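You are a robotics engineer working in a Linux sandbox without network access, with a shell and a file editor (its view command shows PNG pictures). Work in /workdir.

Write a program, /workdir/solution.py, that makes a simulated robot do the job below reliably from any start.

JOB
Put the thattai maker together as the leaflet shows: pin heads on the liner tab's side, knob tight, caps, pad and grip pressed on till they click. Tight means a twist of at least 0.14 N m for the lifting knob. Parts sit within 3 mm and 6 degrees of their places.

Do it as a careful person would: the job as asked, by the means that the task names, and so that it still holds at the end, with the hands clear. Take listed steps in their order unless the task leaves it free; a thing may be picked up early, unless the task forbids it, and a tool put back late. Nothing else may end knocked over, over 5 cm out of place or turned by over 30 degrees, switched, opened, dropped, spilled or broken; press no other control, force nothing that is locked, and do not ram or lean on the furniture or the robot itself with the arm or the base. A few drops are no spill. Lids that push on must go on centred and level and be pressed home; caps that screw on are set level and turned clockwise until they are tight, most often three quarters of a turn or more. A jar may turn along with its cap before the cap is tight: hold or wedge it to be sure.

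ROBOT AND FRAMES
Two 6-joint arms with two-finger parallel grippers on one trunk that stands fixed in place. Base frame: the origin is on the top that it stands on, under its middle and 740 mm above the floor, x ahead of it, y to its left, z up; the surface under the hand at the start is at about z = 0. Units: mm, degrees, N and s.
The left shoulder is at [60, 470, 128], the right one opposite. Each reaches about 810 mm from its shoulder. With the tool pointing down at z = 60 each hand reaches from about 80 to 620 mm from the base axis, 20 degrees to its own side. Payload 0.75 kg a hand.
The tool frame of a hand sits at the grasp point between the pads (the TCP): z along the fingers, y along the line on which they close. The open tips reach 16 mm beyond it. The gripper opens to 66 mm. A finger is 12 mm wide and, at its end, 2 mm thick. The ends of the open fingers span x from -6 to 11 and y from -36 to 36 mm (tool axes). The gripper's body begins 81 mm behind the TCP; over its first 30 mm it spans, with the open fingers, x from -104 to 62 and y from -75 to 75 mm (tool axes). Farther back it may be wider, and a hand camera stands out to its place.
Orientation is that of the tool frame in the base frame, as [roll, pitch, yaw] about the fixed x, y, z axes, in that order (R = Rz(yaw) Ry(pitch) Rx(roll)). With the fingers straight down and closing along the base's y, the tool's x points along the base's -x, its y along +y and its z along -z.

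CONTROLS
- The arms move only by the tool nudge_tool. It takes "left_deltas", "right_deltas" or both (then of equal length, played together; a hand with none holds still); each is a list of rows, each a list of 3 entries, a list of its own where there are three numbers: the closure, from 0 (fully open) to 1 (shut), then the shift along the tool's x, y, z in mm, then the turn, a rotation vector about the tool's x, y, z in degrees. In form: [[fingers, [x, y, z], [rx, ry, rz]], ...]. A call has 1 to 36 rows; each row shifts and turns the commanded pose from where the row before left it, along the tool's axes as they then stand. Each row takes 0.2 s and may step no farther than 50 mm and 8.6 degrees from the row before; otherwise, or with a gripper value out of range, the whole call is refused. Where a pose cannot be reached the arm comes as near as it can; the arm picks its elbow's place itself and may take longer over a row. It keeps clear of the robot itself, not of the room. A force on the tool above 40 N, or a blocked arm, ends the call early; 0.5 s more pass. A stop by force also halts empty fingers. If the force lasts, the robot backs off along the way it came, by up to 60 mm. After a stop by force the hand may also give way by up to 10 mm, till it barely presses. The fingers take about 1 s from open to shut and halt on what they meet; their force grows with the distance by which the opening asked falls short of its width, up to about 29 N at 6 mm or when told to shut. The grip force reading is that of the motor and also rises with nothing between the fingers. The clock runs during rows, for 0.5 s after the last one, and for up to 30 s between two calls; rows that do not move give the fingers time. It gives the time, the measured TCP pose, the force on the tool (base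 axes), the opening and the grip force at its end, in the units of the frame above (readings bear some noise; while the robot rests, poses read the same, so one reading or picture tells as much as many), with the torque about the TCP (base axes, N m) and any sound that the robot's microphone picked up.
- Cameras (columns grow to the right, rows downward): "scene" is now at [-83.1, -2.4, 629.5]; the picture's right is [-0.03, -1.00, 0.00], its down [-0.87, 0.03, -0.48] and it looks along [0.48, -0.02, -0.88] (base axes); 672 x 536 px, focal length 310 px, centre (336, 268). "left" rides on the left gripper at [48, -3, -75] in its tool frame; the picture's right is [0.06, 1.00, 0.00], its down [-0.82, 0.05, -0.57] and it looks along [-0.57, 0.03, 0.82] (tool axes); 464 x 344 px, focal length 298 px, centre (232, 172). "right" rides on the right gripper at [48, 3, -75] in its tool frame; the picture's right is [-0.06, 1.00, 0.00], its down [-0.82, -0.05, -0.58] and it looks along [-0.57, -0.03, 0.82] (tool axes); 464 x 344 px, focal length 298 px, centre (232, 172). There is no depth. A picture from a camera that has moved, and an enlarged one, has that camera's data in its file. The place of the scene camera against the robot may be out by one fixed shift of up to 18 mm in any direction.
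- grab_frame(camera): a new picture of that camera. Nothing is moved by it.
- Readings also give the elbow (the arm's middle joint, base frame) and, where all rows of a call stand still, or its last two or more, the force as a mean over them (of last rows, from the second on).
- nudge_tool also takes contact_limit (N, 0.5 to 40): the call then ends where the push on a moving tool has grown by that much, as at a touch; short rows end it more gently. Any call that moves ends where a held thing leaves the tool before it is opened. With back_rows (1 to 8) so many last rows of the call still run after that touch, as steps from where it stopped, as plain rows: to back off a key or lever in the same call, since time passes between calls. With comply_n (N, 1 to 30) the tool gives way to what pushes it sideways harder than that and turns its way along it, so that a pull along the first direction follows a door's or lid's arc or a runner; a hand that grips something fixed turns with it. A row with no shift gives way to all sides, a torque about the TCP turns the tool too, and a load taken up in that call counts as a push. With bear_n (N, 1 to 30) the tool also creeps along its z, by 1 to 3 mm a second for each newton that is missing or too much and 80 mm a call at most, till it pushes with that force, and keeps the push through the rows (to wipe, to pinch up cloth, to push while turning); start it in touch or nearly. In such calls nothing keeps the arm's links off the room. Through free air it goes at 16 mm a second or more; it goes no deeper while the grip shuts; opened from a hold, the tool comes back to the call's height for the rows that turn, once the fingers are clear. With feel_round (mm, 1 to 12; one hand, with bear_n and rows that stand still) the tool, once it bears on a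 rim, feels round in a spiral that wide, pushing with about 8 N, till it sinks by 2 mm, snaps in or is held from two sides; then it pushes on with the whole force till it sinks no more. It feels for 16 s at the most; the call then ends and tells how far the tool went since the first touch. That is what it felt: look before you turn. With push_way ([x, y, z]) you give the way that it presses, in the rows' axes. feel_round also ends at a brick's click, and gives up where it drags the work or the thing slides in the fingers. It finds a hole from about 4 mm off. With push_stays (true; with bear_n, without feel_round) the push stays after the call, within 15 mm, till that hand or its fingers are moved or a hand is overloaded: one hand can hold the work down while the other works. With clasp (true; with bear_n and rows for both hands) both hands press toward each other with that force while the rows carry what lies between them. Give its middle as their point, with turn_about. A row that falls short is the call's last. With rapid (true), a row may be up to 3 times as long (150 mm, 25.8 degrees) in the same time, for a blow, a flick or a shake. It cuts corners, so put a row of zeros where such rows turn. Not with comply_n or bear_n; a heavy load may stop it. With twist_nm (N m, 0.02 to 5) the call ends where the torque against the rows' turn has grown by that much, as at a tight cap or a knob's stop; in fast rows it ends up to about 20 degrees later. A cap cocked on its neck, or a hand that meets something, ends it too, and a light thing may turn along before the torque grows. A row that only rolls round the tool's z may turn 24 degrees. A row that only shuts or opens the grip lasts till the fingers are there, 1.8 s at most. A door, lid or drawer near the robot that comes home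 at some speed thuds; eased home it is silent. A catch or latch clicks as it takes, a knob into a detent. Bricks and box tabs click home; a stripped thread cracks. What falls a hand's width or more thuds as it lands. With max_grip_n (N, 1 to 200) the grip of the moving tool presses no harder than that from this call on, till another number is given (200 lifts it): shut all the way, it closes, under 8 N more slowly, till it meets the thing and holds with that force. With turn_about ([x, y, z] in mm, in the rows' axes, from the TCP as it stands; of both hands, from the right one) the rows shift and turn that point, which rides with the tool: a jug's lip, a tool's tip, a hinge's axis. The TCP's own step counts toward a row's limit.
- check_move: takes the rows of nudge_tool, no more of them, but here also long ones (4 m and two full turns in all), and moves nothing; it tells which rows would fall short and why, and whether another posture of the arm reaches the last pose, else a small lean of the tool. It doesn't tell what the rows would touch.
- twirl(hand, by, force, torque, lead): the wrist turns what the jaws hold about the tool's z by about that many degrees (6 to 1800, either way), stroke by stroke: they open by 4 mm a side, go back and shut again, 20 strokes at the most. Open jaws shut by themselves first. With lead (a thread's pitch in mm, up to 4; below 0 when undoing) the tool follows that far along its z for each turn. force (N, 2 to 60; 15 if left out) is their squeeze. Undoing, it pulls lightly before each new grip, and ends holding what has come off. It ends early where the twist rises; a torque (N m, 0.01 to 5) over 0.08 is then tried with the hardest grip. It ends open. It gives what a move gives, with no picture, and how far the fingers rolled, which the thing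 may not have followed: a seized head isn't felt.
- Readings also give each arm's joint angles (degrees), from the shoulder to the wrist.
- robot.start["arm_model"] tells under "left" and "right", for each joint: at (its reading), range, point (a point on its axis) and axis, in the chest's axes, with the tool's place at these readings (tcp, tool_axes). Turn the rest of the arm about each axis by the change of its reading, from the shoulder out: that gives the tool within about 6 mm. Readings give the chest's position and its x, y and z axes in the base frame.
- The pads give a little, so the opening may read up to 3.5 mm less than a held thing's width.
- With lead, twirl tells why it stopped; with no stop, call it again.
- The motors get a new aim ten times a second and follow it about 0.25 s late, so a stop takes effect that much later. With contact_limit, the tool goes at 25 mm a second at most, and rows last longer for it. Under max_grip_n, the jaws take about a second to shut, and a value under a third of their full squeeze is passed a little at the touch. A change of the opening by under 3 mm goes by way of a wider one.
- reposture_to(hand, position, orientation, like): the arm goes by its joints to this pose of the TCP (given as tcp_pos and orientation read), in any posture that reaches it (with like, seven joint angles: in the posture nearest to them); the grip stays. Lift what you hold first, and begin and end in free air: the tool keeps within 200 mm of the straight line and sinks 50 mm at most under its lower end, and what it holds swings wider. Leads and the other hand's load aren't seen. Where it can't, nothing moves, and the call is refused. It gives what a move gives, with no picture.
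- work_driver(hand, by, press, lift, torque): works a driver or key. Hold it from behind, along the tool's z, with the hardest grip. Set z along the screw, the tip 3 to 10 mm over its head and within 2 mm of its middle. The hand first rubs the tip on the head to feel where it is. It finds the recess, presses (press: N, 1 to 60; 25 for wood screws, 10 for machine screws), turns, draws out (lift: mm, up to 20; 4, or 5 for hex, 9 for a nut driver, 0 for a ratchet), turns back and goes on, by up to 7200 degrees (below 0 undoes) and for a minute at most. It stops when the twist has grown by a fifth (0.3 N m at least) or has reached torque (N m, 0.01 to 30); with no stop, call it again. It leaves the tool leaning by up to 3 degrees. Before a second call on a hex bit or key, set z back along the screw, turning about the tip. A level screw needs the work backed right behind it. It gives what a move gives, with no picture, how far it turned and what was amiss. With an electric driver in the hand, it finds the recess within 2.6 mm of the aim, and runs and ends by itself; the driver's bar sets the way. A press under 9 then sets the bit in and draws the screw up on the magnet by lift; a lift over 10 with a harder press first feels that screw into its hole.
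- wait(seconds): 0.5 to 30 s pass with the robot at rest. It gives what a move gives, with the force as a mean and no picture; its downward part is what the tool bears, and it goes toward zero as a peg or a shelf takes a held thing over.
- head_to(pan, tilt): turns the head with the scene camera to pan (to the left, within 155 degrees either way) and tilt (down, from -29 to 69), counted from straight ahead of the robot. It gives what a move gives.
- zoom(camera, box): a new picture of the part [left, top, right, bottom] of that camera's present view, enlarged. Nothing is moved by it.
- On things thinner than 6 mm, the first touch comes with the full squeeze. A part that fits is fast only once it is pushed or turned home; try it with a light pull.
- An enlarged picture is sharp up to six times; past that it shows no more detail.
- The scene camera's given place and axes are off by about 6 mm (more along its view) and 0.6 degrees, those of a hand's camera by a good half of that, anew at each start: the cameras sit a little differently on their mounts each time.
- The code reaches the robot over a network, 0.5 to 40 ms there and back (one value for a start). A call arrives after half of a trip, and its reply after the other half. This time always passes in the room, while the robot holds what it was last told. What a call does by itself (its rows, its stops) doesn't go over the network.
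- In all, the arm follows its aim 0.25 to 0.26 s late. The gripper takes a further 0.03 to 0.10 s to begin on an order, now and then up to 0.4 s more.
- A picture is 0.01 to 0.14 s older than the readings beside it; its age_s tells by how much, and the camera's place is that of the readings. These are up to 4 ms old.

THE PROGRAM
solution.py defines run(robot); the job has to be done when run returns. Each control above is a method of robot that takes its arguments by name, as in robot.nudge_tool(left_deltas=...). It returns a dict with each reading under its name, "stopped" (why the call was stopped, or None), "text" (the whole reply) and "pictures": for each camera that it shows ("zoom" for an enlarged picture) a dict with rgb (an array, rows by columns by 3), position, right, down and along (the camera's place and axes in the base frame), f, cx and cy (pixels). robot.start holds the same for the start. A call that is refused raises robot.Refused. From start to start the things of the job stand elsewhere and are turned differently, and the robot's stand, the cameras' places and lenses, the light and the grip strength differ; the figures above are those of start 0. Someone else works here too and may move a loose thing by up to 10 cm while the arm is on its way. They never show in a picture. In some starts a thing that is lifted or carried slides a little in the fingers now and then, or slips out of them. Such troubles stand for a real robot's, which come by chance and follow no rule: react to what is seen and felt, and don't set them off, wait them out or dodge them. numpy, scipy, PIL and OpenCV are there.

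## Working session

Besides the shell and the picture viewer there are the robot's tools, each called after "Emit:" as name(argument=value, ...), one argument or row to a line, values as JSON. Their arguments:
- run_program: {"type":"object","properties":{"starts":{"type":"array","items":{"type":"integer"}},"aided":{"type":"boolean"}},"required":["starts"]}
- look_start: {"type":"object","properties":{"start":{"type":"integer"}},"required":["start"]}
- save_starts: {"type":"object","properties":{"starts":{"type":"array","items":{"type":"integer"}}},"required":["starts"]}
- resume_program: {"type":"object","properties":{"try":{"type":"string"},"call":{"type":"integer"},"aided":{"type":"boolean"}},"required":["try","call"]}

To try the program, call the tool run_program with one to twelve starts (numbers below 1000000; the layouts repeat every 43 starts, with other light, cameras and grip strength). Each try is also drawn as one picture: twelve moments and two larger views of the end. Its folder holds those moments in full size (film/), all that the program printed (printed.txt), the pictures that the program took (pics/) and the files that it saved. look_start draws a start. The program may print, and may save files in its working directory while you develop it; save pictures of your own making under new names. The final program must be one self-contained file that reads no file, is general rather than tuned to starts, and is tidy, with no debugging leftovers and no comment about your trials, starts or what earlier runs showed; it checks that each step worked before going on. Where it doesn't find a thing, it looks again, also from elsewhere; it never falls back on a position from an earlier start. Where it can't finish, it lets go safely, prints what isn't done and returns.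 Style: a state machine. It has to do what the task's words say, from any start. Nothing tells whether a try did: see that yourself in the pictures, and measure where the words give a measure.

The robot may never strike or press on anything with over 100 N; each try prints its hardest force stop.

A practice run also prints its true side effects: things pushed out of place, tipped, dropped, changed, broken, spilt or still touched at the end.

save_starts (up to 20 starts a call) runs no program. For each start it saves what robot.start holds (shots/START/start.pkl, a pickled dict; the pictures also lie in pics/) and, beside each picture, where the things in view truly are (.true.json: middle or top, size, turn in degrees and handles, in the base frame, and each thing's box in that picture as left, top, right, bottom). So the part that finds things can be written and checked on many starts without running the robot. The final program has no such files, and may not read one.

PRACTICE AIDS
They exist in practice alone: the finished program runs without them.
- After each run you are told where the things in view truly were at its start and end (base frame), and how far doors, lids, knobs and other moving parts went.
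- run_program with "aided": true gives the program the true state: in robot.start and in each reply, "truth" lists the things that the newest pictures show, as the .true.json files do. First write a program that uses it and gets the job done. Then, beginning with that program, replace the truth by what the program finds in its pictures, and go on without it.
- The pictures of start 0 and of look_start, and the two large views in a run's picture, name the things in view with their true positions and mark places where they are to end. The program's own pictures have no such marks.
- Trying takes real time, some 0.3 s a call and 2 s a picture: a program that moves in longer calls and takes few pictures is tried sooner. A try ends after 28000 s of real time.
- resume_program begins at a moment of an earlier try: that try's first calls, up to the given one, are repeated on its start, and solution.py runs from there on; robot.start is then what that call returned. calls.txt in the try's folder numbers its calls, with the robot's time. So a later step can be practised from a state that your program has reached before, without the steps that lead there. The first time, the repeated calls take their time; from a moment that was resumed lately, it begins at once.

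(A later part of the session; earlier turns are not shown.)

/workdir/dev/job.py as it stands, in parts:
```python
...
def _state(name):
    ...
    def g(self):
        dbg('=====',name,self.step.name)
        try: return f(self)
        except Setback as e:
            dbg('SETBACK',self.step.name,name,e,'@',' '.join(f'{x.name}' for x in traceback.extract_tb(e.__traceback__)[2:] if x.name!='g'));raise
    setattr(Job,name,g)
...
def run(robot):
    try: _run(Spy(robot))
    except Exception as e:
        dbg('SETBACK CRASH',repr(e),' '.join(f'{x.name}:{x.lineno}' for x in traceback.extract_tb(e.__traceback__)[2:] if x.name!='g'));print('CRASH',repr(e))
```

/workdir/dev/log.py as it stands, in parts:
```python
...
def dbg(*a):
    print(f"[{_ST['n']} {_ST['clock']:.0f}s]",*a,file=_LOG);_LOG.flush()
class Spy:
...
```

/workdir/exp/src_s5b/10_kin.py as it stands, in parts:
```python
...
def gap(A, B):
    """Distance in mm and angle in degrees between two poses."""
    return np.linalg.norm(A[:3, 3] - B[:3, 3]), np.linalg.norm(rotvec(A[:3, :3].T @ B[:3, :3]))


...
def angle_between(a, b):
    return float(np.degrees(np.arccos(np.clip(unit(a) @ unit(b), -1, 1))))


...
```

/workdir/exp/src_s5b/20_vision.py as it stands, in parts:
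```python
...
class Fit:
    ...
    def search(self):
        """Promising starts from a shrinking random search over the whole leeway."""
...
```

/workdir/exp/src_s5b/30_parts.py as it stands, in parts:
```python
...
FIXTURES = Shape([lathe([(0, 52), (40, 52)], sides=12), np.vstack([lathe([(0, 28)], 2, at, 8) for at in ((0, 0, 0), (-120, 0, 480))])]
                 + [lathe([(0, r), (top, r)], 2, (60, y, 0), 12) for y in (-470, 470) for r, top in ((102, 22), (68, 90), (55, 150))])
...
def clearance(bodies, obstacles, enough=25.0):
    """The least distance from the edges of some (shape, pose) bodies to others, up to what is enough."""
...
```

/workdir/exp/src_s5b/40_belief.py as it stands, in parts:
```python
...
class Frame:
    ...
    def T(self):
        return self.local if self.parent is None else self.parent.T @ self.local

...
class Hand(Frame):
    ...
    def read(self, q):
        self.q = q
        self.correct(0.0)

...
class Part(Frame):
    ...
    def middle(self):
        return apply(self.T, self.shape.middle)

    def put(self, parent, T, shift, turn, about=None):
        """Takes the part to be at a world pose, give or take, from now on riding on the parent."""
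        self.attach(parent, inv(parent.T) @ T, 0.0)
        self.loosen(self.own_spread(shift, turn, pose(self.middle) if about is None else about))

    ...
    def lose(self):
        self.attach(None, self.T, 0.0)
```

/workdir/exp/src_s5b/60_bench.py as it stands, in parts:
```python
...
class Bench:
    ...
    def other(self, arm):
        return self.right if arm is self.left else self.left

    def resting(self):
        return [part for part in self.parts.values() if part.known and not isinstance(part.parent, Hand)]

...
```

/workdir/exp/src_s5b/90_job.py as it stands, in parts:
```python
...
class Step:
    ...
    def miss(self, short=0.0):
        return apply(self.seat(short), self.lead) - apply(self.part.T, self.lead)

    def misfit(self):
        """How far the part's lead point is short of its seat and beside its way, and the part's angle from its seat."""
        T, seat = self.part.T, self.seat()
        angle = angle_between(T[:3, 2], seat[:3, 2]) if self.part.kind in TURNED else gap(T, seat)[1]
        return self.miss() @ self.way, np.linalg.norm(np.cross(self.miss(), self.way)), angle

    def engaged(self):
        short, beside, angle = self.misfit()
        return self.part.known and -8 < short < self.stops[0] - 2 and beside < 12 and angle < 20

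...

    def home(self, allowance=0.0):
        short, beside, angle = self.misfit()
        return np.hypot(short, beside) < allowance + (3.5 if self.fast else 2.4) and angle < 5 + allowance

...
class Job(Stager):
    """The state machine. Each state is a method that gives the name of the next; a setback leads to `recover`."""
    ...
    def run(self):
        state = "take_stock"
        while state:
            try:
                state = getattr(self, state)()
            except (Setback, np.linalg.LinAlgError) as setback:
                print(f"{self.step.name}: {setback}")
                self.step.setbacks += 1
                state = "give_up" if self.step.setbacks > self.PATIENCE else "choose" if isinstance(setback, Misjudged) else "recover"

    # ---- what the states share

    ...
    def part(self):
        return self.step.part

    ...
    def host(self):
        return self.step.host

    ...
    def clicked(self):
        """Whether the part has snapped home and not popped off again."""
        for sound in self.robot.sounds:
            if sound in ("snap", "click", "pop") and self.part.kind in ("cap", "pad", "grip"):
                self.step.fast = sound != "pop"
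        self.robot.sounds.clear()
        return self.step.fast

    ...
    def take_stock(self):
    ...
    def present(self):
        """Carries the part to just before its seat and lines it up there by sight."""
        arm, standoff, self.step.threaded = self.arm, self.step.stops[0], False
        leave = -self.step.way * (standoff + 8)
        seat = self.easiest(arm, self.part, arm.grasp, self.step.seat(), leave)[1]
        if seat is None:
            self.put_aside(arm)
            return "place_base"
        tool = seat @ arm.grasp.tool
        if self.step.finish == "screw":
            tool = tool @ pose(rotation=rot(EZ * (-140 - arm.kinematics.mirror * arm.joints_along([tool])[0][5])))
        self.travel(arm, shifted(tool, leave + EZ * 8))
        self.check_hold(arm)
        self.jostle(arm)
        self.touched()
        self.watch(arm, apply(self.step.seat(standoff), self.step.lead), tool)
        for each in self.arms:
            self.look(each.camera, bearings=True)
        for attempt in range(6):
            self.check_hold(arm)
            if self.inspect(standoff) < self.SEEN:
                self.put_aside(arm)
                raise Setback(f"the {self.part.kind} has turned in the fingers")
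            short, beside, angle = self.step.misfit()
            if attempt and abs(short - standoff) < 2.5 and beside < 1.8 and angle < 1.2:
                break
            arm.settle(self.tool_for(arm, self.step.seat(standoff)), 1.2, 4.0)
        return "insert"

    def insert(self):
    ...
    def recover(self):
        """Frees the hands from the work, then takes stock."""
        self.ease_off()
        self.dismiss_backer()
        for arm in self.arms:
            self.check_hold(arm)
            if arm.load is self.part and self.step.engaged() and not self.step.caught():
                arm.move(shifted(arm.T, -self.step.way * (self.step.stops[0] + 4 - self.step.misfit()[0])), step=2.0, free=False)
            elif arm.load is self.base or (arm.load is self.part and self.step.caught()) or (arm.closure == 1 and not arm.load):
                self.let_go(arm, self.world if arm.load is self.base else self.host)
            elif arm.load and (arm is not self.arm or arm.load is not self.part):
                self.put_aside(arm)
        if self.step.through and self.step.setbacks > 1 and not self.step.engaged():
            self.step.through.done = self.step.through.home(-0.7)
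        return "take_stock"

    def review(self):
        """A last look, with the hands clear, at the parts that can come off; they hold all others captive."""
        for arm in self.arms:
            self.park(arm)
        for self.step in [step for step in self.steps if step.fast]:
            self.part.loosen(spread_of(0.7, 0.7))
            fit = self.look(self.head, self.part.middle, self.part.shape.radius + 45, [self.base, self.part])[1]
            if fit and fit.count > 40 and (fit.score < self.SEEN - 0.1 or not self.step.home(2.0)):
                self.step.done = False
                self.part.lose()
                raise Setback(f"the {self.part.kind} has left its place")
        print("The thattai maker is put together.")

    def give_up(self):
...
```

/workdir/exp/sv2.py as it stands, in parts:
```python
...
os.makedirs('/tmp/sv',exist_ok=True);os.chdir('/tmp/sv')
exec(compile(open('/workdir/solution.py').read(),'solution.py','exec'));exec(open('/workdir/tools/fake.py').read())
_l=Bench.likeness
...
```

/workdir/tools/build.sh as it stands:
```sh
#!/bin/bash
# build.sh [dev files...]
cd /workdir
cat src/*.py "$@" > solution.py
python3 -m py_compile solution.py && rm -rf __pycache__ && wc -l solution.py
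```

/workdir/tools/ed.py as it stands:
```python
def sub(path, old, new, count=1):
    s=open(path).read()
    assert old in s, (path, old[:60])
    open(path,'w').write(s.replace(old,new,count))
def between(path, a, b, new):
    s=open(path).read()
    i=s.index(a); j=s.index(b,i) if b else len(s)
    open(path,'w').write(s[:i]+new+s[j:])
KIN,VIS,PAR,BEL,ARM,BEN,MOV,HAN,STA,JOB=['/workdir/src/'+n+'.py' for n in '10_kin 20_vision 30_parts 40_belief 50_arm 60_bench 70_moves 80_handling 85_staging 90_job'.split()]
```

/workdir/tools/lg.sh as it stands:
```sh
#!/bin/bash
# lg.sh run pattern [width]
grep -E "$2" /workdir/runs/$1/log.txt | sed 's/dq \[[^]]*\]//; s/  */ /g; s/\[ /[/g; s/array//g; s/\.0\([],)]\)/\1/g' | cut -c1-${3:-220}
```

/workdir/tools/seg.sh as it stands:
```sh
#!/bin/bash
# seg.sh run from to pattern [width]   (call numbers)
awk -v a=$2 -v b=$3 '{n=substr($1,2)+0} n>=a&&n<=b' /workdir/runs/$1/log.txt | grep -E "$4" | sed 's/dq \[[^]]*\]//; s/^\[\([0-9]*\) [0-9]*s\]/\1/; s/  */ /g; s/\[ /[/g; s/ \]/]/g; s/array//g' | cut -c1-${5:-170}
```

```bash
cd /workdir && tools/seg.sh 029_start236 185 215 'SETBACK|=====|obs.*cap|PINCH' 150; echo; tools/seg.sh 029_start236 600 640 'SETBACK|=====|obs.*cap|PINCH' 150
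```

```text
185 ===== release low pin
190 ===== verify low pin
193 ===== fetch low cap
197 obs left cap 0.82 n57 [0.16 0.56 -0.25 -0.02 -0.04 0.18] a0.7 0.0s
198 obs left cap 0.89 n111 [0.01 0.67 -0.3 -0.03 -0.07 -0.01] a2.3 0.1s
200 obs left cap 0.79 n99 [-0.11 0.2 -0.02 0.24 0.01 0.01] a0.4 0.0s
201 obs left cap 0.81 n161 [-0.02 0.1 0.12 0.87 -0.02 0.01] a0.9 0.0s
201 SETBACK low cap fetch the cap lies otherwise than it seemed @ pick pinch confirm reconsider
201 ===== fetch low cap
205 obs left cap 0.74 n74 [-0.03 -0.67 0.37 2.25 -0.03 -0.51] a1.1 0.0s
206 obs left cap 0.74 n134 [-0.09 0.41 -0.51 1.76 0.03 -0.12] a1.1 0.0s
206 SETBACK low cap fetch the cap lies otherwise than it seemed @ pick pinch confirm reconsider
206 ===== fetch low cap
209 obs left cap 0.83 n73 [-0.03 2.05 0.27 -1.39 0.02 0.25] a1.1 0.0s
210 obs left cap 0.89 n154 [0.03 0.19 0.26 -0.8 -0.12 0.11] a0.5 0.1s
212 obs left cap 0.82 n74 [0.24 0.34 -0.15 -0.25 -0.03 0.03] a0.9 0.0s
213 obs left cap 0.89 n144 [0.04 -0.12 -0.22 -0.33 -0.09 -0.05] a0.5 0.0s

604 ===== release high pin
609 ===== verify high pin
612 ===== fetch high cap
615 obs left cap 0.27 n91 [-0.05 0.5 -0.36 -0.02 -0.03 -0.08] a0.7 0.1s
616 obs left cap 0.20 n177 [0.24 0.7 -0.38 -0.06 -0.08 -1.25] a1.0 0.2s
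616 SETBACK high cap fetch the cap is not where it was @ pick pinch confirm
616 ===== recover high cap
616 ===== take_stock high cap
621 obs scene cap 0.74 n101 [-1.77 -1.36 4. 0.09 0.01 0.27] a0.5 0.1s
621 ===== fetch high cap
623 obs left cap 0.83 n82 [0.13 0.72 0.57 0.2 -0.02 0.22] a0.5 0.0s
624 obs left cap 0.90 n165 [0.15 0.55 0.57 0.78 -0.04 0.08] a1.0 0.0s
626 obs left cap 0.82 n92 [-0.11 0.05 -0.03 0.17 0.01 0.05] a0.3 0.0s
627 obs left cap 0.88 n170 [0.01 -0.03 -0.05 0.66 -0.02 0.] a0.8 0.0s
630 PINCH left cap [185.1 204. 32.] tilt 90 hd 90 w 17.2 q [46. -6. 143. 52. 40. -77.] tilt 33 off [1. -1. 1.7]
631 ===== present high cap
637 obs scene cap 0.89 n49 [0.26 -1.66 -0.72 6.75 -0.54 1.77] a1.7 0.1s
638 obs left cap 0.72 n129 [-0.01 2.24 0.03 -4.27 -0.37 -0.8] a2.9 0.1s
639 obs right cap 0.89 n106 [-0.34 -2.07 2.22 -0.75 0.15 -0.51] a1.6 0.1s
```

```bash
cd /workdir && python3 tools/show.py '029_start236' 201 206 210 616 621 624 -c 3 -s 0.8; tools/lg.sh 029_start236 'PINCH.*cap' 130
```

```text
[216 424s] PINCH left cap [240.3 204.2 32.5] tilt 89 hd 90 w 17.2 q [42. 2. 130. 35. 48. -65.] tilt 25 off [-0. -0.6 2.1]
[630 1201s] PINCH left cap [185.1 204. 32. ] tilt 90 hd 90 w 17.2 q [46. -6. 143. 52. 40. -77.] tilt 33 off [1. -1. 1.7]
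```

View /workdir/pics/m.png

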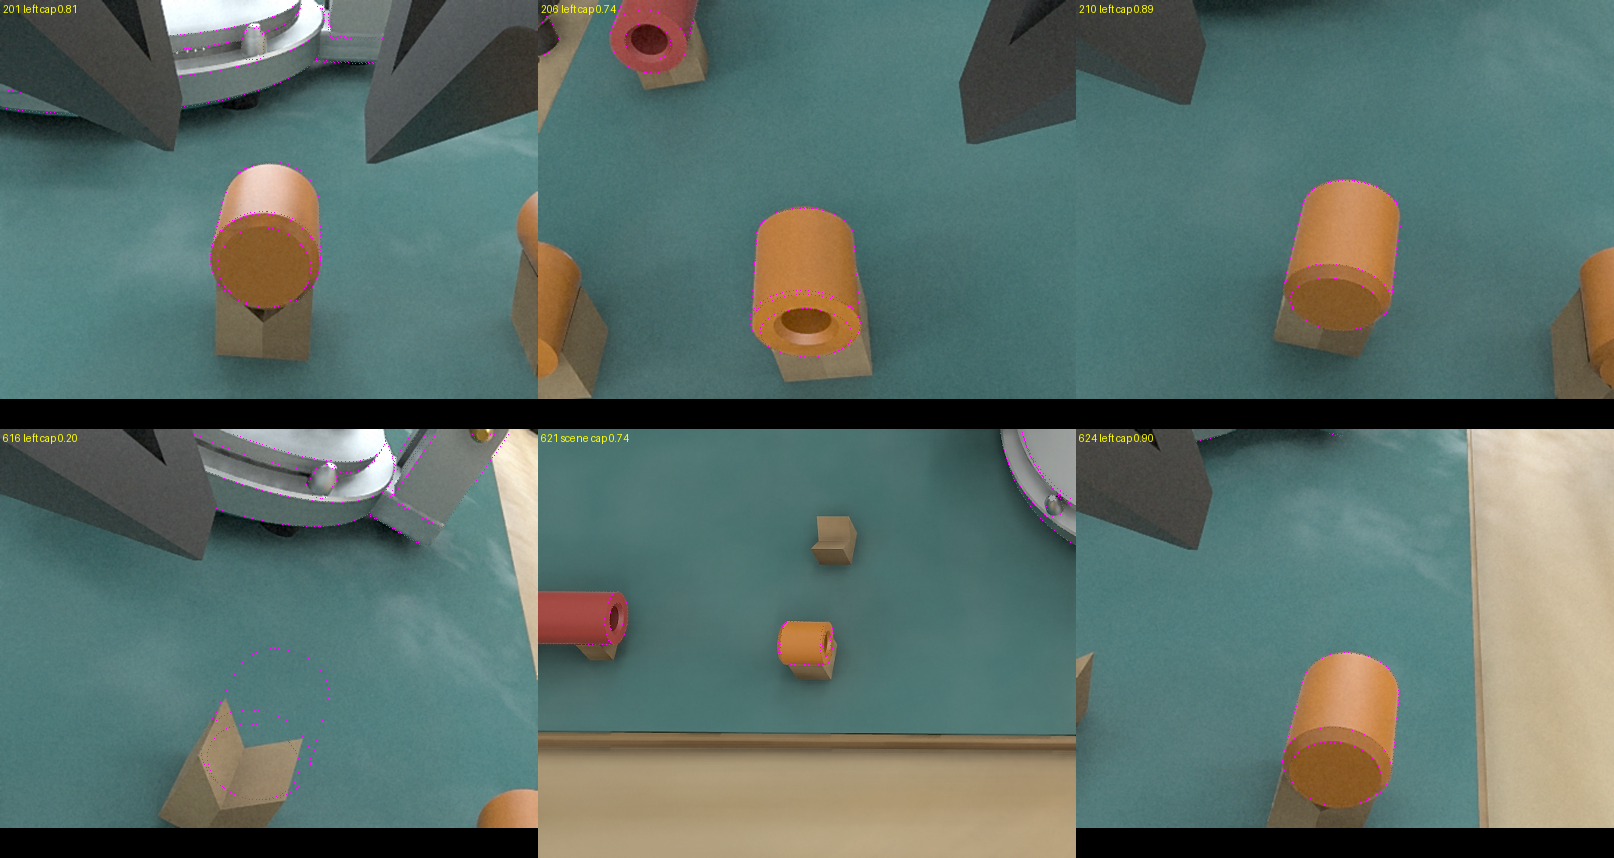

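```bash
cd /workdir && cat src/60_bench.py; tools/seg.sh 029_start236 0 60 'SETBACK|=====|obs.*cap' 150
```

```text
# ---------------------------------------------------------------- seeing the bench

def ramp(value, low, high):
    return np.clip((value - low) / (high - low), 0, 1)


def colour_classes(rgb):
    """How much each pixel looks like each material, from 0 to 1."""
    hue, saturation, value = cv2.split(cv2.cvtColor(rgb.astype(np.float32) / 255, cv2.COLOR_RGB2HSV))

    def tint(middle, width, least):
        return ramp(np.abs(wrap(hue - middle)), width + 6, width) * ramp(saturation, least - 0.1, least) * ramp(value, 0.08, 0.14)

    return {"teal": tint(177, 22, 0.27), "blue": tint(224, 14, 0.45), "orange": tint(25, 7, 0.66), "red": tint(0, 9, 0.55),
            "brass": tint(47, 9, 0.62), "black": ramp(value, 0.42, 0.26) * ramp(saturation, 0.36, 0.22),
            "metal": ramp(saturation, 0.33, 0.18) * ramp(value, 0.16, 0.26)}


class Plan:
    """The bench as seen from straight above, pieced together from pictures."""

    CELL, LEVEL = 2.0, 22.0
    POINTS = np.stack(np.meshgrid(np.arange(-20, 620, CELL), np.arange(-560, 580, CELL), LEVEL, indexing="ij"), -1)[:, :, 0]

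    def __init__(self, views, screens):
        self.eye = views[0].T[:3, 3]
        rgb, self.open = np.zeros(self.POINTS.shape, np.uint8), np.zeros(self.POINTS.shape[:2], bool)
        for view in views:
            pixels, depth = view.project(self.POINTS)
            inside = view.contains(pixels) & (depth > 0)
            rgb[inside] = cv2.remap(cv2.GaussianBlur(view.rgb, (0, 0), 0.8), pixels.astype(np.float32), None, cv2.INTER_LINEAR)[inside]
            self.open |= inside
        self.classes = colour_classes(rgb)
        for shape, T, margin in screens:
            self.blank(shape, T, margin)

    def blank(self, shape, T, margin):
        self.open[self.open] = ~shape.hides(apply(inv(T), self.at_height(self.POINTS[self.open], 0)), apply(inv(T), self.eye), margin)

    def at_height(self, points, height):
        return self.eye + (points - self.eye) * (self.eye[2] - height) / (self.eye[2] - self.LEVEL)

    def board(self):
        """The pose of the teal board, or None."""
        teal = cv2.morphologyEx((self.classes["teal"] * self.open > 0.5).astype(np.uint8), cv2.MORPH_OPEN, np.ones((3, 3)))
        _, labels, stats, _ = cv2.connectedComponentsWithStats(teal)
        felt = self.at_height(self.POINTS[(teal > 0) & (stats[labels, cv2.CC_STAT_AREA] > 400)], BOARD_TOP)
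        if len(felt) < 5000:
            return None
        centre, _, angle = cv2.minAreaRect(felt[:, :2].astype(np.float32))
        return pose((*centre, 0), rot(EZ * ((angle + 45) % 90 - 45)))

    def spots(self, kind, count):
        """Where patches of a kind's colour and size lie, the likeliest first."""
        colour, length, width, _ = LOOKS[kind]
        image = (self.classes[colour] * self.open).astype(np.float32)
        steps = np.arange(-(length // 4) - 8, length // 4 + 9) * self.CELL
        x, y = np.meshgrid(steps, steps, indexing="ij")
        response = np.zeros_like(image)
        for angle in np.radians(np.arange(0, 180, 5)) if length > width else [0.0]:
            along, across = x * np.cos(angle) + y * np.sin(angle), y * np.cos(angle) - x * np.sin(angle)
            out = np.hypot(np.maximum(np.abs(along) - (length - width) / 2, 0), across) - width / 2
            core, ring = out < -1, (out > 5) & (out < 13)
            response = np.maximum(response, cv2.filter2D(image, -1, core / core.sum() - 0.8 * ring / ring.sum(), borderType=cv2.BORDER_CONSTANT))
        found = []
        while len(found) < count and response.max() > 0.15:
            found.append(self.POINTS[np.unravel_index(response.argmax(), response.shape)])
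            response[np.linalg.norm(self.POINTS - found[-1], axis=2) < 0.5 * length + 8] = 0
        return found


def scan(view, shape, poses, reach, screens):
    """Slides each pose over the bench to where its outline meets most edges; the best come first."""
    steps = np.linspace(-reach, reach, 17)
    shifts = np.stack(np.meshgrid(steps, steps, 0.0), -1).reshape(-1, 3)
    ranked = []
    for T in poses:
        points, directions, _ = visible_edges(view, [(shape, T)], screens)
        if len(points) > 8:
            pixels, normals, flow = image_motion(view, points, directions, T[:3, 3])
            bins = np.round(np.arctan2(normals[:, 1], normals[:, 0]) * 8 / np.pi).astype(int) % 8
            moved = np.clip(np.rint(pixels + (flow[:, :, :3] @ shifts.T).transpose(2, 0, 1)), 0, view.size - 1).astype(int)
            merit = (view.edge_maps(3)[bins, moved[..., 1], moved[..., 0]] - 0.4).sum(1)
            ranked.append((merit.max(), shifted(T, shifts[merit.argmax()])))
    return [T for _, T in sorted(ranked, key=lambda entry: -entry[0])]


class Bench:
    """The robot, the parts, and the looking that keeps track of them."""

    KIT = {"base": "base", "liner": "liner", "plate": "plate", "lever": "lever", "grip": "grip", "low pin": "pin", "high pin": "pin",
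           "low cap": "cap", "high cap": "cap", "pad": "pad", "knob": "knob"}
    SEEN, SURE = 0.42, 0.6

    def __init__(self, robot):
        self.robot, self.belief = robot, Belief()
        self.world = Frame(self.belief, None, np.eye(4), np.zeros((6, 6)))
        self.trunk = Frame(self.belief, self.world, np.eye(4), spread_of((10, 10, 2), (0.2, 0.2, 0.7)))
        self.left, self.right = self.arms = [Arm(robot, side, self.trunk) for side in ("left", "right")]
        self.head = Camera(robot, "scene", Frame(self.belief, self.world, np.eye(4), np.zeros((6, 6))))
        self.parts = {name: Part(self.belief, kind) for name, kind in self.KIT.items()}
        self.base, self.board, self.leaflet = self.parts["base"], None, None
        self.decoys = []

    def other(self, arm):
        return self.right if arm is self.left else self.left

    def resting(self):
        return [part for part in self.parts.values() if part.known and not isinstance(part.parent, Hand)]

    def family(self, part):
        """A part and all that is mounted on it."""
        return [part] + [member for child in self.parts.values() if child.parent is part for member in self.family(child)]

    def disbelieve(self, part):
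        """Gives up a part's place; where that has happened twice, the head's camera is no longer trusted."""
        self.decoys.append(part.middle)
        part.lose()

    def ground(self, point):
        return BOARD_TOP if (np.abs(apply(inv(self.board), point)[:2]) < (165, 380)).all() else 0.0

    def screens(self, camera, shown=()):
        """All that may hide the shown parts from a camera."""
        found = [(*part.body, 1.5 if isinstance(part.parent, Hand) else -0.1) for part in self.parts.values() if part.known and part not in shown]
        for arm in self.arms:
            bodies = arm.bodies()
            found += [(*body, 1.0) for body in bodies[:2]] if camera is arm.camera else [(*body, 2.0) for body in bodies]
        return found + [(FIXTURES, self.trunk.T, 0.0)]

    def match(self, camera, view, parts, anchor, slack):
        """Fits parts that ride on one frame to a picture, within what the belief allows."""
        bodies, screens = [part.body for part in parts], self.screens(camera, parts)
        view.T = camera.frame.T
        points = visible_edges(view, bodies, screens, 8.0)[0]
        if len(points) < 6:
            return None, None
        pivot, extent = points.mean(0), 2 * points.std(0).max() + 2
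        sight = pivot - view.T[:3, 3]
        H, spread = self.belief.between(anchor, camera.frame, pivot)
        blur = spread_of((slack, slack, slack + 0.25 * np.linalg.norm(sight) / extent), np.degrees(2 * slack / extent), axes_along(sight))
        return H, Fit(view, bodies, pivot, np.linalg.cholesky(spread + blur), screens)

    def observe(self, camera, view, parts, anchor, slack=0.12):
        """Corrects the belief by a good fit, and gives the fit. A part that fits badly is also sought farther off,
        but not one of the stacked discs from close by, where their rims look alike."""
        for arm in self.arms:
            arm.hand.age()
        view = view.coarse(parts[0].middle, DETAIL.get(parts[0].kind, np.inf)) if len(parts) == 1 else view
        H, fit = self.match(camera, view, parts, anchor, slack)
        stays = anchor is self.world or (camera is not self.head and anchor.kind in DISCS and anchor in self.family(self.base))
        if fit and not stays and fit.count > 25 and (fit.score < self.SURE or np.linalg.norm(fit.amounts) > 4):
            doubt = anchor.doubt()
            anchor.loosen(doubt)
            wider = self.match(camera, view, parts, anchor, slack)[1]
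            if wider.score > self.SEEN + 0.1 and wider.merit > fit.merit + 0.1:
                fit = wider
            else:
                anchor.loosen(-doubt)
        if fit and fit.score > self.SEEN:
            self.belief.absorb(H, fit)
        return fit

    def aim_head(self):
        self.robot.head_to(pan=0, tilt=58)
        T = View(self.robot.grab_frame(camera="scene")["pictures"]["scene"]).T
        self.head.frame.attach(self.world, T, spread_of((0, 0, 10), (0.7, 0.7, 0), T[:3, :3].T))

    def find_mount(self, arm):
        """Learns from the open fingers where the camera sits on its hand."""
        view = arm.camera.view()
        H, spread = self.belief.between(arm.hand, arm.camera.frame, arm.T[:3, 3])
        fit = Fit(view, arm.bodies(opening=FULL_OPENING)[:2], arm.T[:3, 3], np.linalg.cholesky(spread + spread_of(0.15, 0.1)))
        if fit.score > self.SEEN:
            self.belief.absorb(H, fit)

    def rest_poses(self, kind, plan, spot):
        """The ways a kind of part may lie at a spot of the plan, and whether that is in its cradle."""
        shape = SHAPES[kind]
        for cradle in CRADLES.get(kind, ()):
            middle = plan.at_height(spot, cradle[2])
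            if (np.abs(apply(inv(self.board), middle) - cradle)[:2] < (14, 10 + 0.2 * LOOKS[kind][1])).all():
                lying = np.eye(3) if kind == "lever" else rot(EX * 90)
                turns = [self.board[:3, :3] @ rot(EZ * yaw) @ lying for yaw in (0, 180)]
                yield [pose(middle - R @ shape.middle, R) for R in turns], True
        poses = []
        for tilt in LOOKS[kind][3]:
            count = 1 if kind in TURNED and tilt % 180 == 0 else int(np.clip(shape.radius * 1.3, 20, 72))
            for yaw in np.linspace(0, 360, count, endpoint=False):
                R = rot(EZ * yaw) @ rot(EY * tilt)
                lowest = 0.0 if kind in DISCS else (shape.points @ R[2]).min()
                centre = R @ (vec(0, 0, 17 if kind == "base" else 4) if kind in DISCS else shape.middle)
                rise = centre[2] - lowest
                poses.append(pose(plan.at_height(spot, self.support(plan, spot, rise) + rise) - centre, R))
        yield poses, False

    def support(self, plan, spot, rise):
        """The height of what a thing seen at a spot lies on."""
        ground = self.ground(plan.at_height(spot, BOARD_TOP + rise))
        heights = np.arange(50, ground, -0.5)
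        feet = np.array([plan.at_height(spot, height + rise) - EZ * rise for height in heights])
        discs = [part for part in self.resting() if part.kind in DISCS]
        return max([ground] + [h for part in discs for h in heights[part.shape.distance(apply(inv(part.T), feet)) < 0.3]])

    def likeness(self, part, view, plan, spot, screens):
        """(cost, part, fitted pose, rest poses, whether level) if a part fits what is seen at a spot."""
        shape = part.shape
        for poses, cradled in self.rest_poses(part.kind, plan, spot):
            trials = []
            ranked = scan(view, shape, poses, 16 if part.kind in STUBBY and not cradled else 8 + 0.1 * shape.radius, screens)
            for T in ranked[:7] + [U for U in ranked[7:] if abs(U[2, 2]) > 0.99] if part.kind in STUBBY else ranked[:3]:
                level = cradled or abs(T[2, 2]) > 0.99
                for share in (1.0, 0.5):
                    middle = apply(T, shape.middle)
                    freedom = np.c_[leeway((2, 2, 8), 0, axes_along(middle - view.T[:3, 3])),
                                    leeway(0, (*[2.0 if level else 150 / shape.radius] * 2, 150 / shape.radius))]
                    fit = Fit(view, [(shape, T)], middle, freedom * share, screens, search=share == 1)
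                    T = fit.motion @ T
                if fit.score > 0.55:
                    trials.append(((0.45 - fit.score) * fit.count * (1.35 if level else 1), part, T, poses, level))
            if trials:
                return cheapest(trials)
        return (np.inf,)

    def recognise(self, part, camera, plan, spots):
        """Looks closely at some spots; the part, or a like one that fits better, is known from then on at the best of them."""
        rivals = [other for other in self.parts.values() if other is part or (other.parent is None and {other.kind, part.kind} <= set(DISCS))]
        screens, sightings = self.screens(camera), []
        for spot in spots:
            view = camera.view(spot, part.shape.radius + 25)
            if view:
                view = view.coarse(spot, DETAIL.get(part.kind, np.inf))
                sightings += [(*self.likeness(rival, view, plan, spot, screens), view) for rival in rivals]
        for _, part, T, poses, level, view in sorted((s for s in sightings if s[0] < np.inf), key=lambda s: s[0]):
            self.lay(part, T, view.T[:3, 3], poses, level)
            doubts = sum(np.linalg.norm(part.middle - place) < 8 for place in self.decoys) if camera is self.head else 0
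            if doubts < 2 and clearance([part.body], [(FIXTURES, self.trunk.T)]) > -4:
                self.observe(camera, view, [part], part)
                return plan.blank(*part.body, 3.0)
            part.lose()

    def lay(self, part, T, eye, poses, level):
        """Puts a part as fitted onto its support: along the line of sight, and level if it nearly is."""
        like = min(poses, key=lambda U: np.linalg.norm(U[2, :3] - T[2, :3]) if part.kind not in TURNED else abs(U[2, 2] - T[2, 2]))
        middle, R = apply(T, part.shape.middle), T[:3, :3]
        up = R @ like[2, :3]
        level = level and angle_between(up, EZ) < 2.5 + 100 / part.shape.radius
        if level:
            R = rot(unit(np.cross(up, EZ)) * angle_between(up, EZ)) @ R
        middle = eye + (middle - eye) * (apply(like, part.shape.middle)[2] - eye[2]) / (middle[2] - eye[2])
        part.put(self.world, pose(middle - R @ part.shape.middle, R), (8, 8, 0.2 if level else 4), (0.1, 0.1, 4) if level else 5)

    def find_furniture(self, plan):
        """The board, and the leaflet behind it; if the leaflet's card is not made out, all the room there is shunned."""
        self.board = plan.board()
        if self.board is None:
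            raise Setback("the parts board is not in sight")
        view, trials = self.head.view(), []
        for x, y, yaw in itertools.product((195, 225), range(-60, 121, 45), (-3, 3)):
            T = self.board @ pose((x, y, 3), rot(EZ * yaw))
            fit = Fit(view, [(CARD, T)], T[:3, 3], leeway((20, 15, 4), (0.3, 1, 3)), self.screens(self.head))
            trials.append((-fit.score, fit.motion @ T))
        score, T = cheapest(trials)
        self.leaflet = (LEAFLET, T) if -score > 0.72 else (BACKGROUND, self.board)

    def square_board(self):
        """The parts in their cradles tell more exactly where the board lies."""
        offsets = [(apply(inv(self.board), part.middle) - cradle) * (1, 1, 0) for part in self.resting() for cradle in CRADLES.get(part.kind, ())]
        offsets = [offset for offset in offsets if np.linalg.norm(offset) < 20]
        if len(offsets) > 3:
            self.board = self.board @ pose(np.median(offsets, axis=0))

    def survey(self, camera=None):
        """Checks the loose parts against new pictures and searches for those whose place is unknown."""
        camera = camera or self.head
        views = [camera.view(vec(280, y, 0), 290) for y in (-250, 250)] if camera is self.head else [camera.view()]
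        for part in self.resting():
            if part.parent is self.world:
                fits = [self.observe(camera, view, self.family(part), part, 0.5) for view in views]
                fit = max((fit for fit in fits if fit), key=lambda fit: fit.count, default=None)
                if fit and fit.score < self.SEEN:
                    part.lose()
        plan = Plan(views, [(shape, T, 3.0) for shape, T, _ in self.screens(camera)])
        if self.board is None:
            self.find_furniture(plan)
        plan.blank(*self.leaflet, -8.0)
        for part in self.parts.values():
            spots = plan.spots(part.kind, 4) if part.parent is None else []
            for some in [spots] if part.kind in STUBBY else [[spot] for spot in spots]:
                if part.parent is None:
                    self.recognise(part, camera, plan, some)
0 ===== take_stock liner
17 obs scene cap 0.73 n96 [-2.74 -1.72 5.1 0.14 0.01 -0.25] a0.6 0.0s
20 obs scene cap 0.71 n95 [-2.03 -1.27 3.81 0.12 0.01 0.07] a0.4 0.1s
46 ===== place_base liner
59 ===== take_stock liner
```

```bash
cd /workdir && python3 - <<'EOF'
import sys; sys.path.insert(0,'/workdir/tools')
from ed import *
s=open(BEN).read()
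old='''            if doubts < 2 and clearance([part.body], [(FIXTURES, self.trunk.T)]) > -4:
'''
new='''            alike = sum(other.kind == part.kind and np.linalg.norm(part.middle - other.middle) < 10 for other in self.resting())
            if doubts < 2 and alike == 1 and clearance([part.body], [(FIXTURES, self.trunk.T)]) > -4:
'''
assert old in s
open(BEN,'w').write(s.replace(old,new))
EOF
tools/seg.sh 029_start251 490 670 'SETBACK|=====|INS|PINCH|DONE' 130; tools/seg.sh 029_start251 725 745 'SETBACK|=====|obs.*cap|PINCH' 130;  tools/seg.sh 029_start251 0 30 'obs.*cap' 130
```

```text
497 PINCH right lever [307.9 -222.5 32.] yaw -178.9 tilt 0.0 w 13.2 q [49. 10. 115. -1. 55. -44.] tilt 0 off [-1.5 -1.1 0.4]
498 ===== present lever
506 INS lever (28,) seen 0.73 [40.7 3.2 0.4] inhand [2.7 0.1 2.8] [-0.1 -0.6 -0.2]
511 INS lever (28,) seen 0.71 [27.1 0.5 0.5] inhand [3.4 0.2 3.1] [-0.3 -0.4 -0.2]
511 ===== insert lever
515 INS lever (15,) seen 0.68 [15.7 1.4 2.1] inhand [4.7 0.3 3.2] [-0.1 -2.8 -0.2]
519 INS lever (0,) seen 0.82 [0.8 1.8 0.6] inhand [5.2 0.3 3.4] [0.3 -3.7 -0.2]
523 INS lever (0,) seen 0.80 [0.8 1.7 0.6] inhand [5.6 0.3 3.5] [0.2 -4.7 -0.2]
523 ===== release lever
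528 ===== verify lever
531 INS lever () seen 0.82 [1.3 1.7 0.9] 
531 DONE lever [1.3 1.7 0.9] base [301.6 -2.9 49.1] yaw -91.7 tilt 0.1
531 ===== fetch high pin
541 PINCH right pin [237. -173.8 32.] tilt 90 hd -88 w 16.5 q [47. -5. 140. 33. 32. -73.] tilt 25 off [-0.3 0. 0.5]
542 ===== present high pin
550 INS high pin (60,) seen 0.83 [68.3 6.5 0.7] inhand [-0.5 0. 0.] [-0.3 0.4 -0.]
554 INS high pin (60,) seen 0.79 [61.2 1.6 0.4] inhand [-0.5 0. 0.2] [-0.1 0.3 -0.2]
554 ===== insert high pin
558 INS high pin (47,) seen 0.78 [48.4 0.4 0.1] inhand [-0.7 0. 0.4] [0.2 0.3 -0.3]
562 INS high pin (36,) seen 0.76 [42.7 0.5 1.7] inhand [-0.7 0. 0.4] [0.5 -0.8 -0.4]
566 INS high pin (36,) seen 0.77 [42.8 0.3 2.7] inhand [-0.7 -0. 0.4] [1. -2.7 -0.5]
570 INS high pin (36,) seen 0.82 [42.8 0.4 3.5] inhand [-0.6 -0. 0.4] [1.2 -4.9 -0.5]
574 INS high pin (36,) seen 0.93 [42.9 0.2 4.5] inhand [-0.5 -0.1 0.4] [1.2 -6.7 -0.6]
574 SETBACK high pin insert the pin does not go in @ 
574 ===== recover high pin
575 ===== take_stock high pin
579 ===== present high pin
588 INS high pin (60,) seen 0.81 [69.1 15.1 7.1] inhand [0.3 -0.1 -0.9] [1.1 -7.1 -0.5]
593 INS high pin (60,) seen 0.94 [60.5 0.9 0.2] inhand [0.1 -0.1 -0.6] [1.2 -7. -0.6]
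593 ===== insert high pin
597 INS high pin (47,) seen 0.92 [47.6 1.2 0.7] inhand [-0. -0. -0.3] [1.5 -6.3 -0.7]
601 INS high pin (36,) seen 0.91 [42.8 0.5 2.1] inhand [-0.1 -0. -0.1] [1.6 -8. -0.7]
605 INS high pin (36,) seen 0.92 [42.9 0.6 3.9] inhand [-0. -0.1 -0.1] [1.6 -10.7 -0.7]
609 INS high pin (36,) seen 0.89 [42.9 0.7 4.4] inhand [0. -0.1 -0.1] [1.9 -12.5 -0.7]
613 INS high pin (36,) seen 0.87 [42.8 0.7 4.5] inhand [0.2 -0.1 -0.2] [2.1 -14.4 -0.5]
613 SETBACK high pin insert the pin does not go in @ 
613 ===== recover high pin
614 ===== take_stock high pin
631 ===== place_base lever
639 PINCH left base [306.3 29.3 49.] yaw -115.1 tilt 0.1 w 41.1 q [69. 20. 92. 0. 67. 42.] tilt 0 off [0.8 0.5 0.6]
645 ===== take_stock lever
649 ===== fetch lever
658 PINCH left lever [283.4 -15.6 68.8] yaw -93.0 tilt 0.3 w 13.2 q [69. 36. 64. 1. 79. -116.] tilt 0 off [0.7 0.7 -0.3]
660 ===== insert lever
664 INS lever (0,) seen 0.78 [0.1 2.7 2.1] inhand [-0.1 -0. 0.2] [1.6 -1.1 0.]
668 INS lever (0,) seen 0.78 [0.5 0.7 1.3] inhand [0.1 -0. 0.2] [2.5 -1.6 0.2]
668 ===== release lever
726 ===== fetch high cap
729 obs left cap 0.14 n67 [-0.05 -0.38 0.01 0.02 0.03 -0.15] a0.3 0.1s
730 obs left cap 0.14 n110 [-0.51 0.83 -0.14 -0.05 0.05 -0.46] a0.9 0.2s
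730 SETBACK high cap fetch the cap is not where it was @ pick pinch confirm
730 ===== recover high cap
730 ===== take_stock high cap
735 obs scene cap 0.74 n73 [-0.42 -0.17 0.74 0.08 -0.01 0.] a0.1 0.1s
735 ===== fetch high cap
737 obs left cap 0.93 n63 [0.06 0.81 0.58 -0.1 -0. 0.46] a0.5 0.0s
738 obs left cap 0.96 n113 [-0.02 0.41 0.49 -0.06 0.03 0.2] a0.4 0.1s
740 obs left cap 0.84 n105 [0.07 0.18 0.2 0.15 -0. -0.06] a0.3 0.0s
741 obs left cap 0.88 n168 [0.01 0.43 0.3 0.59 0. -0.06] a0.8 0.0s
19 obs scene cap 0.72 n79 [-1.51 -0.71 3.06 0.05 0.01 -0.01] a0.3 0.0s
22 obs scene cap 0.73 n78 [-1.28 -0.57 2.62 0.04 0.01 0.08] a0.3 0.0s
```

```bash
cd /workdir && for d in runs/028_* runs/029_*; do echo -n "${d#runs/} "; python3 - $d <<'EOF'
import sys,re
t=open(sys.argv[1]+'/log.txt').read();t=re.sub(r' +',' ',t)
o=[]
for leaf,pin in(('plate','low pin'),('lever','high pin')):
    m=re.search(r'DONE %s (\[.*?\])'%leaf,t)
    o.append('%s %d %s pin36x%d'%(leaf,len(re.findall(r'INS %s \(0,'%leaf,t)),m and m.group(1),len(re.findall(r'INS %s \(36,'%pin,t))))
print(*o,sep=' | ')
EOF
done; sed -n 1,58p src/30_parts.py | grep -n -i "lever\|HINGE\|pin" | cut -c1-250
```

```text
028_start176 plate 1 [-0.3 0.3 0.2] pin36x1 | lever 2 [0.7 0.6 1. ] pin36x1
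028_start184 plate 1 [-0.2 0.9 0.2] pin36x1 | lever 1 [-1.3 0.7 1.2] pin36x1
028_start185 plate 2 [-0.1 1.1 0.4] pin36x1 | lever 1 [0.7 1.2 0.9] pin36x1
028_start186 plate 1 [0.2 1.3 0.4] pin36x1 | lever 1 [-0.6 1.2 1. ] pin36x1
028_start191 plate 2 [0.3 0.6 0.5] pin36x1 | lever 1 [-0.7 1.5 0.9] pin36x1
028_start197 plate 1 [-0.3 0.9 0.2] pin36x1 | lever 1 [-0.9 1.9 0.8] pin36x1
028_start198 plate 1 [-0.1 0.5 0.5] pin36x1 | lever 0 None pin36x0
028_start202 plate 1 [-0.3 0.7 0.4] pin36x1 | lever 0 None pin36x0
028_start205 plate 1 [-0.4 0.7 0.4] pin36x1 | lever 1 [1.4 0.5 1.3] pin36x1
028_start207 plate 2 [-0.9 0.8 0.6] pin36x1 | lever 1 [-0.9 0.9 1.1] pin36x1
028_start210 plate 1 [-0.5 0.4 0.1] pin36x1 | lever 1 [0.6 0.9 0.8] pin36x1
028_start213 plate 1 [-0.2 0.2 0.7] pin36x1 | lever 1 [0.7 0.6 1.2] pin36x1
029_start235 plate 2 [-0.1 0.3 0.5] pin36x1 | lever 0 None pin36x0
029_start236 plate 1 [-0.2 0.9 0.2] pin36x1 | lever 1 [-1. 1.5 1.5] pin36x1
029_start239 plate 2 [-0.6 0.7 0.8] pin36x1 | lever 4 [-1.3 2. 1.2] pin36x1
029_start241 plate 1 [0. 0.8 0.5] pin36x1 | lever 1 [0.8 0.6 0.9] pin36x1
029_start243 plate 1 [-0.6 1.3 0.3] pin36x1 | lever 1 [-2.3 0.7 1.5] pin36x1
029_start245 plate 1 [-0.3 0.9 0.2] pin36x1 | lever 1 [0.8 0.9 0.8] pin36x1
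029_start246 plate 1 [-0.1 0.5 0.4] pin36x1 | lever 1 [0.5 0.6 0.5] pin36x1
029_start247 plate 1 [-0.2 0.6 0.5] pin36x1 | lever 1 [-1.3 0.6 1.2] pin36x1
029_start249 plate 1 [-0.4 1.3 0.1] pin36x1 | lever 1 [-1. 1.4 0.7] pin36x1
029_start251 plate 1 [-0.4 0.8 0.4] pin36x1 | lever 4 [1.3 1.7 0.9] pin36x9
029_start255 plate 1 [-0.2 0.3 0.6] pin36x1 | lever 1 [0.9 1.6 0.8] pin36x1
029_start257 plate 1 [-0.6 0.8 0.1] pin36x1 | lever 1 [0.5 0.8 1. ] pin36x1
5:# Lever: origin in its eye, y along the bar. Turned parts: origin at the mouth or shoulder; they go on along -z.
8:LOW_HINGE, HIGH_HINGE, FORK_HALF = vec(0, 90.2, 31.1), vec(0, -92.2, 57.9), 20.8
11:PIN_SHAFT, ROD_START, ROD_END = 54.0, 116.5, 172.0
17:    for hinge, radius, foot in ((LOW_HINGE, 10, 102.5), (HIGH_HINGE, 11.1, -103.5)):
21:            solids.append(np.vstack([lathe([(inner, radius), (outer, radius)], 0, hinge),
22:                                     box((inner, outer), hinge[1] + vec(-radius, radius), (15.7, 15.8))]))
23:            solids.append(lathe([(inner - side * 0.02, 4.25), (outer + side * 0.02, 4.25)], 0, hinge))
44:    "lever": Shape([lathe([(-10, 10), (10, 10)], 0), lathe([(-10.02, 4.3), (10.02, 4.3)], 0),
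46:    "pin": Shape([lathe([(0, 9), (15.2, 9), (16, 8.2)]), lathe([(0, 3.9), (3 - PIN_SHAFT, 3.9), (-PIN_SHAFT, 2)])]),
55:TURNED = ("pin", "grip", *STUBBY)
```

```bash
cd /workdir && python3 - <<'EOF'
import sys; sys.path.insert(0,'/workdir/tools')
from ed import *
s=open(JOB).read()
def r(a,b):
    global s
    assert s.count(a)==1,a
    s=s.replace(a,b)
r('''    def home(self, allowance=0.0):
''','''    def lined_up(self, allowance):
        """Whether the part lies true on its way; the lever's eye has to come close enough for the pin's tip to find it."""
        _, beside, angle = self.misfit()
        across = abs(self.miss() @ self.host.T[:3, 1]) if self.part.kind == "lever" else 0.0
        return max(beside - 1.5, across - 0.9) < 0.35 * allowance and angle < 3 + allowance

    def home(self, allowance=0.0):
''')
r('''                short, beside, angle = self.step.misfit()
                lined_up = stop > self.step.stops[-1] or (beside < 1.5 + 0.35 * sway and angle < 3 + sway)
                if self.clicked() or (short < stop + (2.5 if stop else 1.5) and lined_up):
''','''                lined_up = stop > self.step.stops[-1] or self.step.lined_up(sway)
                if self.clicked() or (self.step.misfit()[0] < stop + (2.5 if stop else 1.5) and lined_up):
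''')
r("if self.step.through and self.step.setbacks > 1 and not self.step.engaged():","if self.step.through and not self.step.engaged():")
open(JOB,'w').write(s)
EOF
tools/seg.sh 029_start239 505 580 'SETBACK|=====|INS|PINCH|DONE' 130; grep -n "readings_for" src/*.py | cut -c1-190
```

```text
506 INS lever (28,) seen 0.83 [42.5 2.5 1.1] inhand [1.2 0. -0.3] [-0.6 -0.2 -0.2]
513 INS lever (28,) seen 0.90 [26.9 0.2 0.5] inhand [1.2 0.1 -0.3] [-0.8 -0.1 -0.2]
513 ===== insert lever
517 INS lever (15,) seen 0.84 [21.1 1.3 3.9] inhand [1.4 0.1 -0.4] [-0.7 -4.1 -0.3]
521 INS lever (15,) seen 0.79 [20.3 2.8 2.7] inhand [1.6 0. -0.3] [-0. -7. -0.3]
525 INS lever (15,) seen 0.83 [10.6 1.7 0.6] inhand [1.5 0. -0.3] [0.4 -7.4 -0.4]
529 INS lever (0,) seen 0.90 [0.4 0.5 0.5] inhand [1.5 -0. -0.5] [0.4 -7.5 -0.5]
529 ===== release lever
534 ===== verify lever
537 INS lever () seen 0.79 [-2.8 0.4 1.9] 
537 SETBACK lever verify the lever is not home @ 
537 ===== recover lever
537 ===== take_stock lever
541 ===== fetch lever
549 PINCH right lever [297.1 -37.3 68.4] yaw -91.0 tilt 1.5 w 13.2 q [62. 28. 79. 2. 73. -116.] tilt 1 off [0.3 -1.1 -1.]
551 ===== insert lever
555 INS lever (0,) seen 0.80 [3.4 2.5 1.4] inhand [-2.1 0. -2.] [0.2 -1.5 0.5]
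559 INS lever (0,) seen 0.86 [0.7 4.7 0.9] inhand [-0. 0.1 -1.9] [0.4 -2.2 0.5]
563 INS lever (0,) seen 0.96 [0.2 1.3 0.5] inhand [0.6 -0. -2.] [0.5 -2.1 -0.]
563 ===== release lever
568 ===== verify lever
571 INS lever () seen 0.82 [-1.3 2. 1.2] 
571 DONE lever [-1.3 2. 1.2] base [308.4 -37.8 49.1] yaw -91.1 tilt 0.1
571 ===== fetch high pin
src/40_belief.py:102:    def readings_for(self, T, beyond=0.0):
src/50_arm.py:180:        path = [self.hand.readings_for(T, 3.0) for T in poses]
src/70_moves.py:40:        q = arm.hand.readings_for(T)
src/70_moves.py:48:        q = arm.hand.readings_for(T)
src/70_moves.py:64:        readings = [arm.hand.readings_for(U) for U in line(T, shifted(T, EZ * (height - T[2, 3])))] if height > T[2, 3] + 5 else []
src/70_moves.py:69:        start, goal = arm.hand.q, arm.hand.readings_for(target, 2.0)
src/80_handling.py:200:            q = arm.hand.readings_for(T)
src/90_job.py:324:                apart = clearance(arm.bodies(arm.hand.readings_for(pin.T @ grasp.tool)), worker, 30.0)
```

```bash
cd /workdir && python3 - <<'EOF'
import sys; sys.path.insert(0,'/workdir/tools')
from ed import *
s=open(JOB).read()
def r(a,b):
    global s
    assert s.count(a)==1,a
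    s=s.replace(a,b)
r('''        while state:
            try:
                state = getattr(self, state)()
            except (Setback, np.linalg.LinAlgError) as setback:
''','''        while state not in ("done", "give_up"):
            try:
                state = getattr(self, state)()
            except Exception as setback:
''')
r('''else "choose" if isinstance(setback, Misjudged) else "recover"
''','''else "choose" if isinstance(setback, Misjudged) else "recover"
        getattr(self, state)()
''')
r('''        print("The thattai maker is put together.")
''','''        return "done"

    def done(self):
        print("The thattai maker is put together.")
''')
open(JOB,'w').write(s)
p='/workdir/dev/job.py';s=open(p).read()
r("except Setback as e:\n            dbg('SETBACK',self.step.name,name,e,","except Exception as e:\n            dbg('SETBACK','' if isinstance(e,Setback) else 'BUG '+repr(e),self.step.name,name,e,")
open(p,'w').write(s)
EOF
cat > dev/srch.py <<'EOF'

def run(robot):
    J=Job(Spy(robot));J.take_stock()
    for name in ('pad','knob','low cap','high pin','grip','lever','liner','plate'):
        J.step=[s for s in J.steps if s.name==name][0];p=J.part;was=p.middle.copy();T=p.T.copy();p.lose();t=_ST['clock']
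        try: J.search();print(name,'found',(p.middle-was).round(1),round(angle_between(T[:3,2],p.T[:3,2])),round(gap(T,p.T)[1]),round(_ST['clock']-t),'s',[n for n,q in J.parts.items() if not q.known])
        except Exception as e: print(name,repr(e),was.round());p.put(J.world,T,2,2)
EOF
tools/build.sh dev/log.py dev/job.py && python3 exp/dry.py 5 && tools/build.sh dev/log.py dev/job.py dev/srch.py
```

```text
2218 solution.py
5 1025s cpu21 slid1 laid0 OK
2225 solution.py
```

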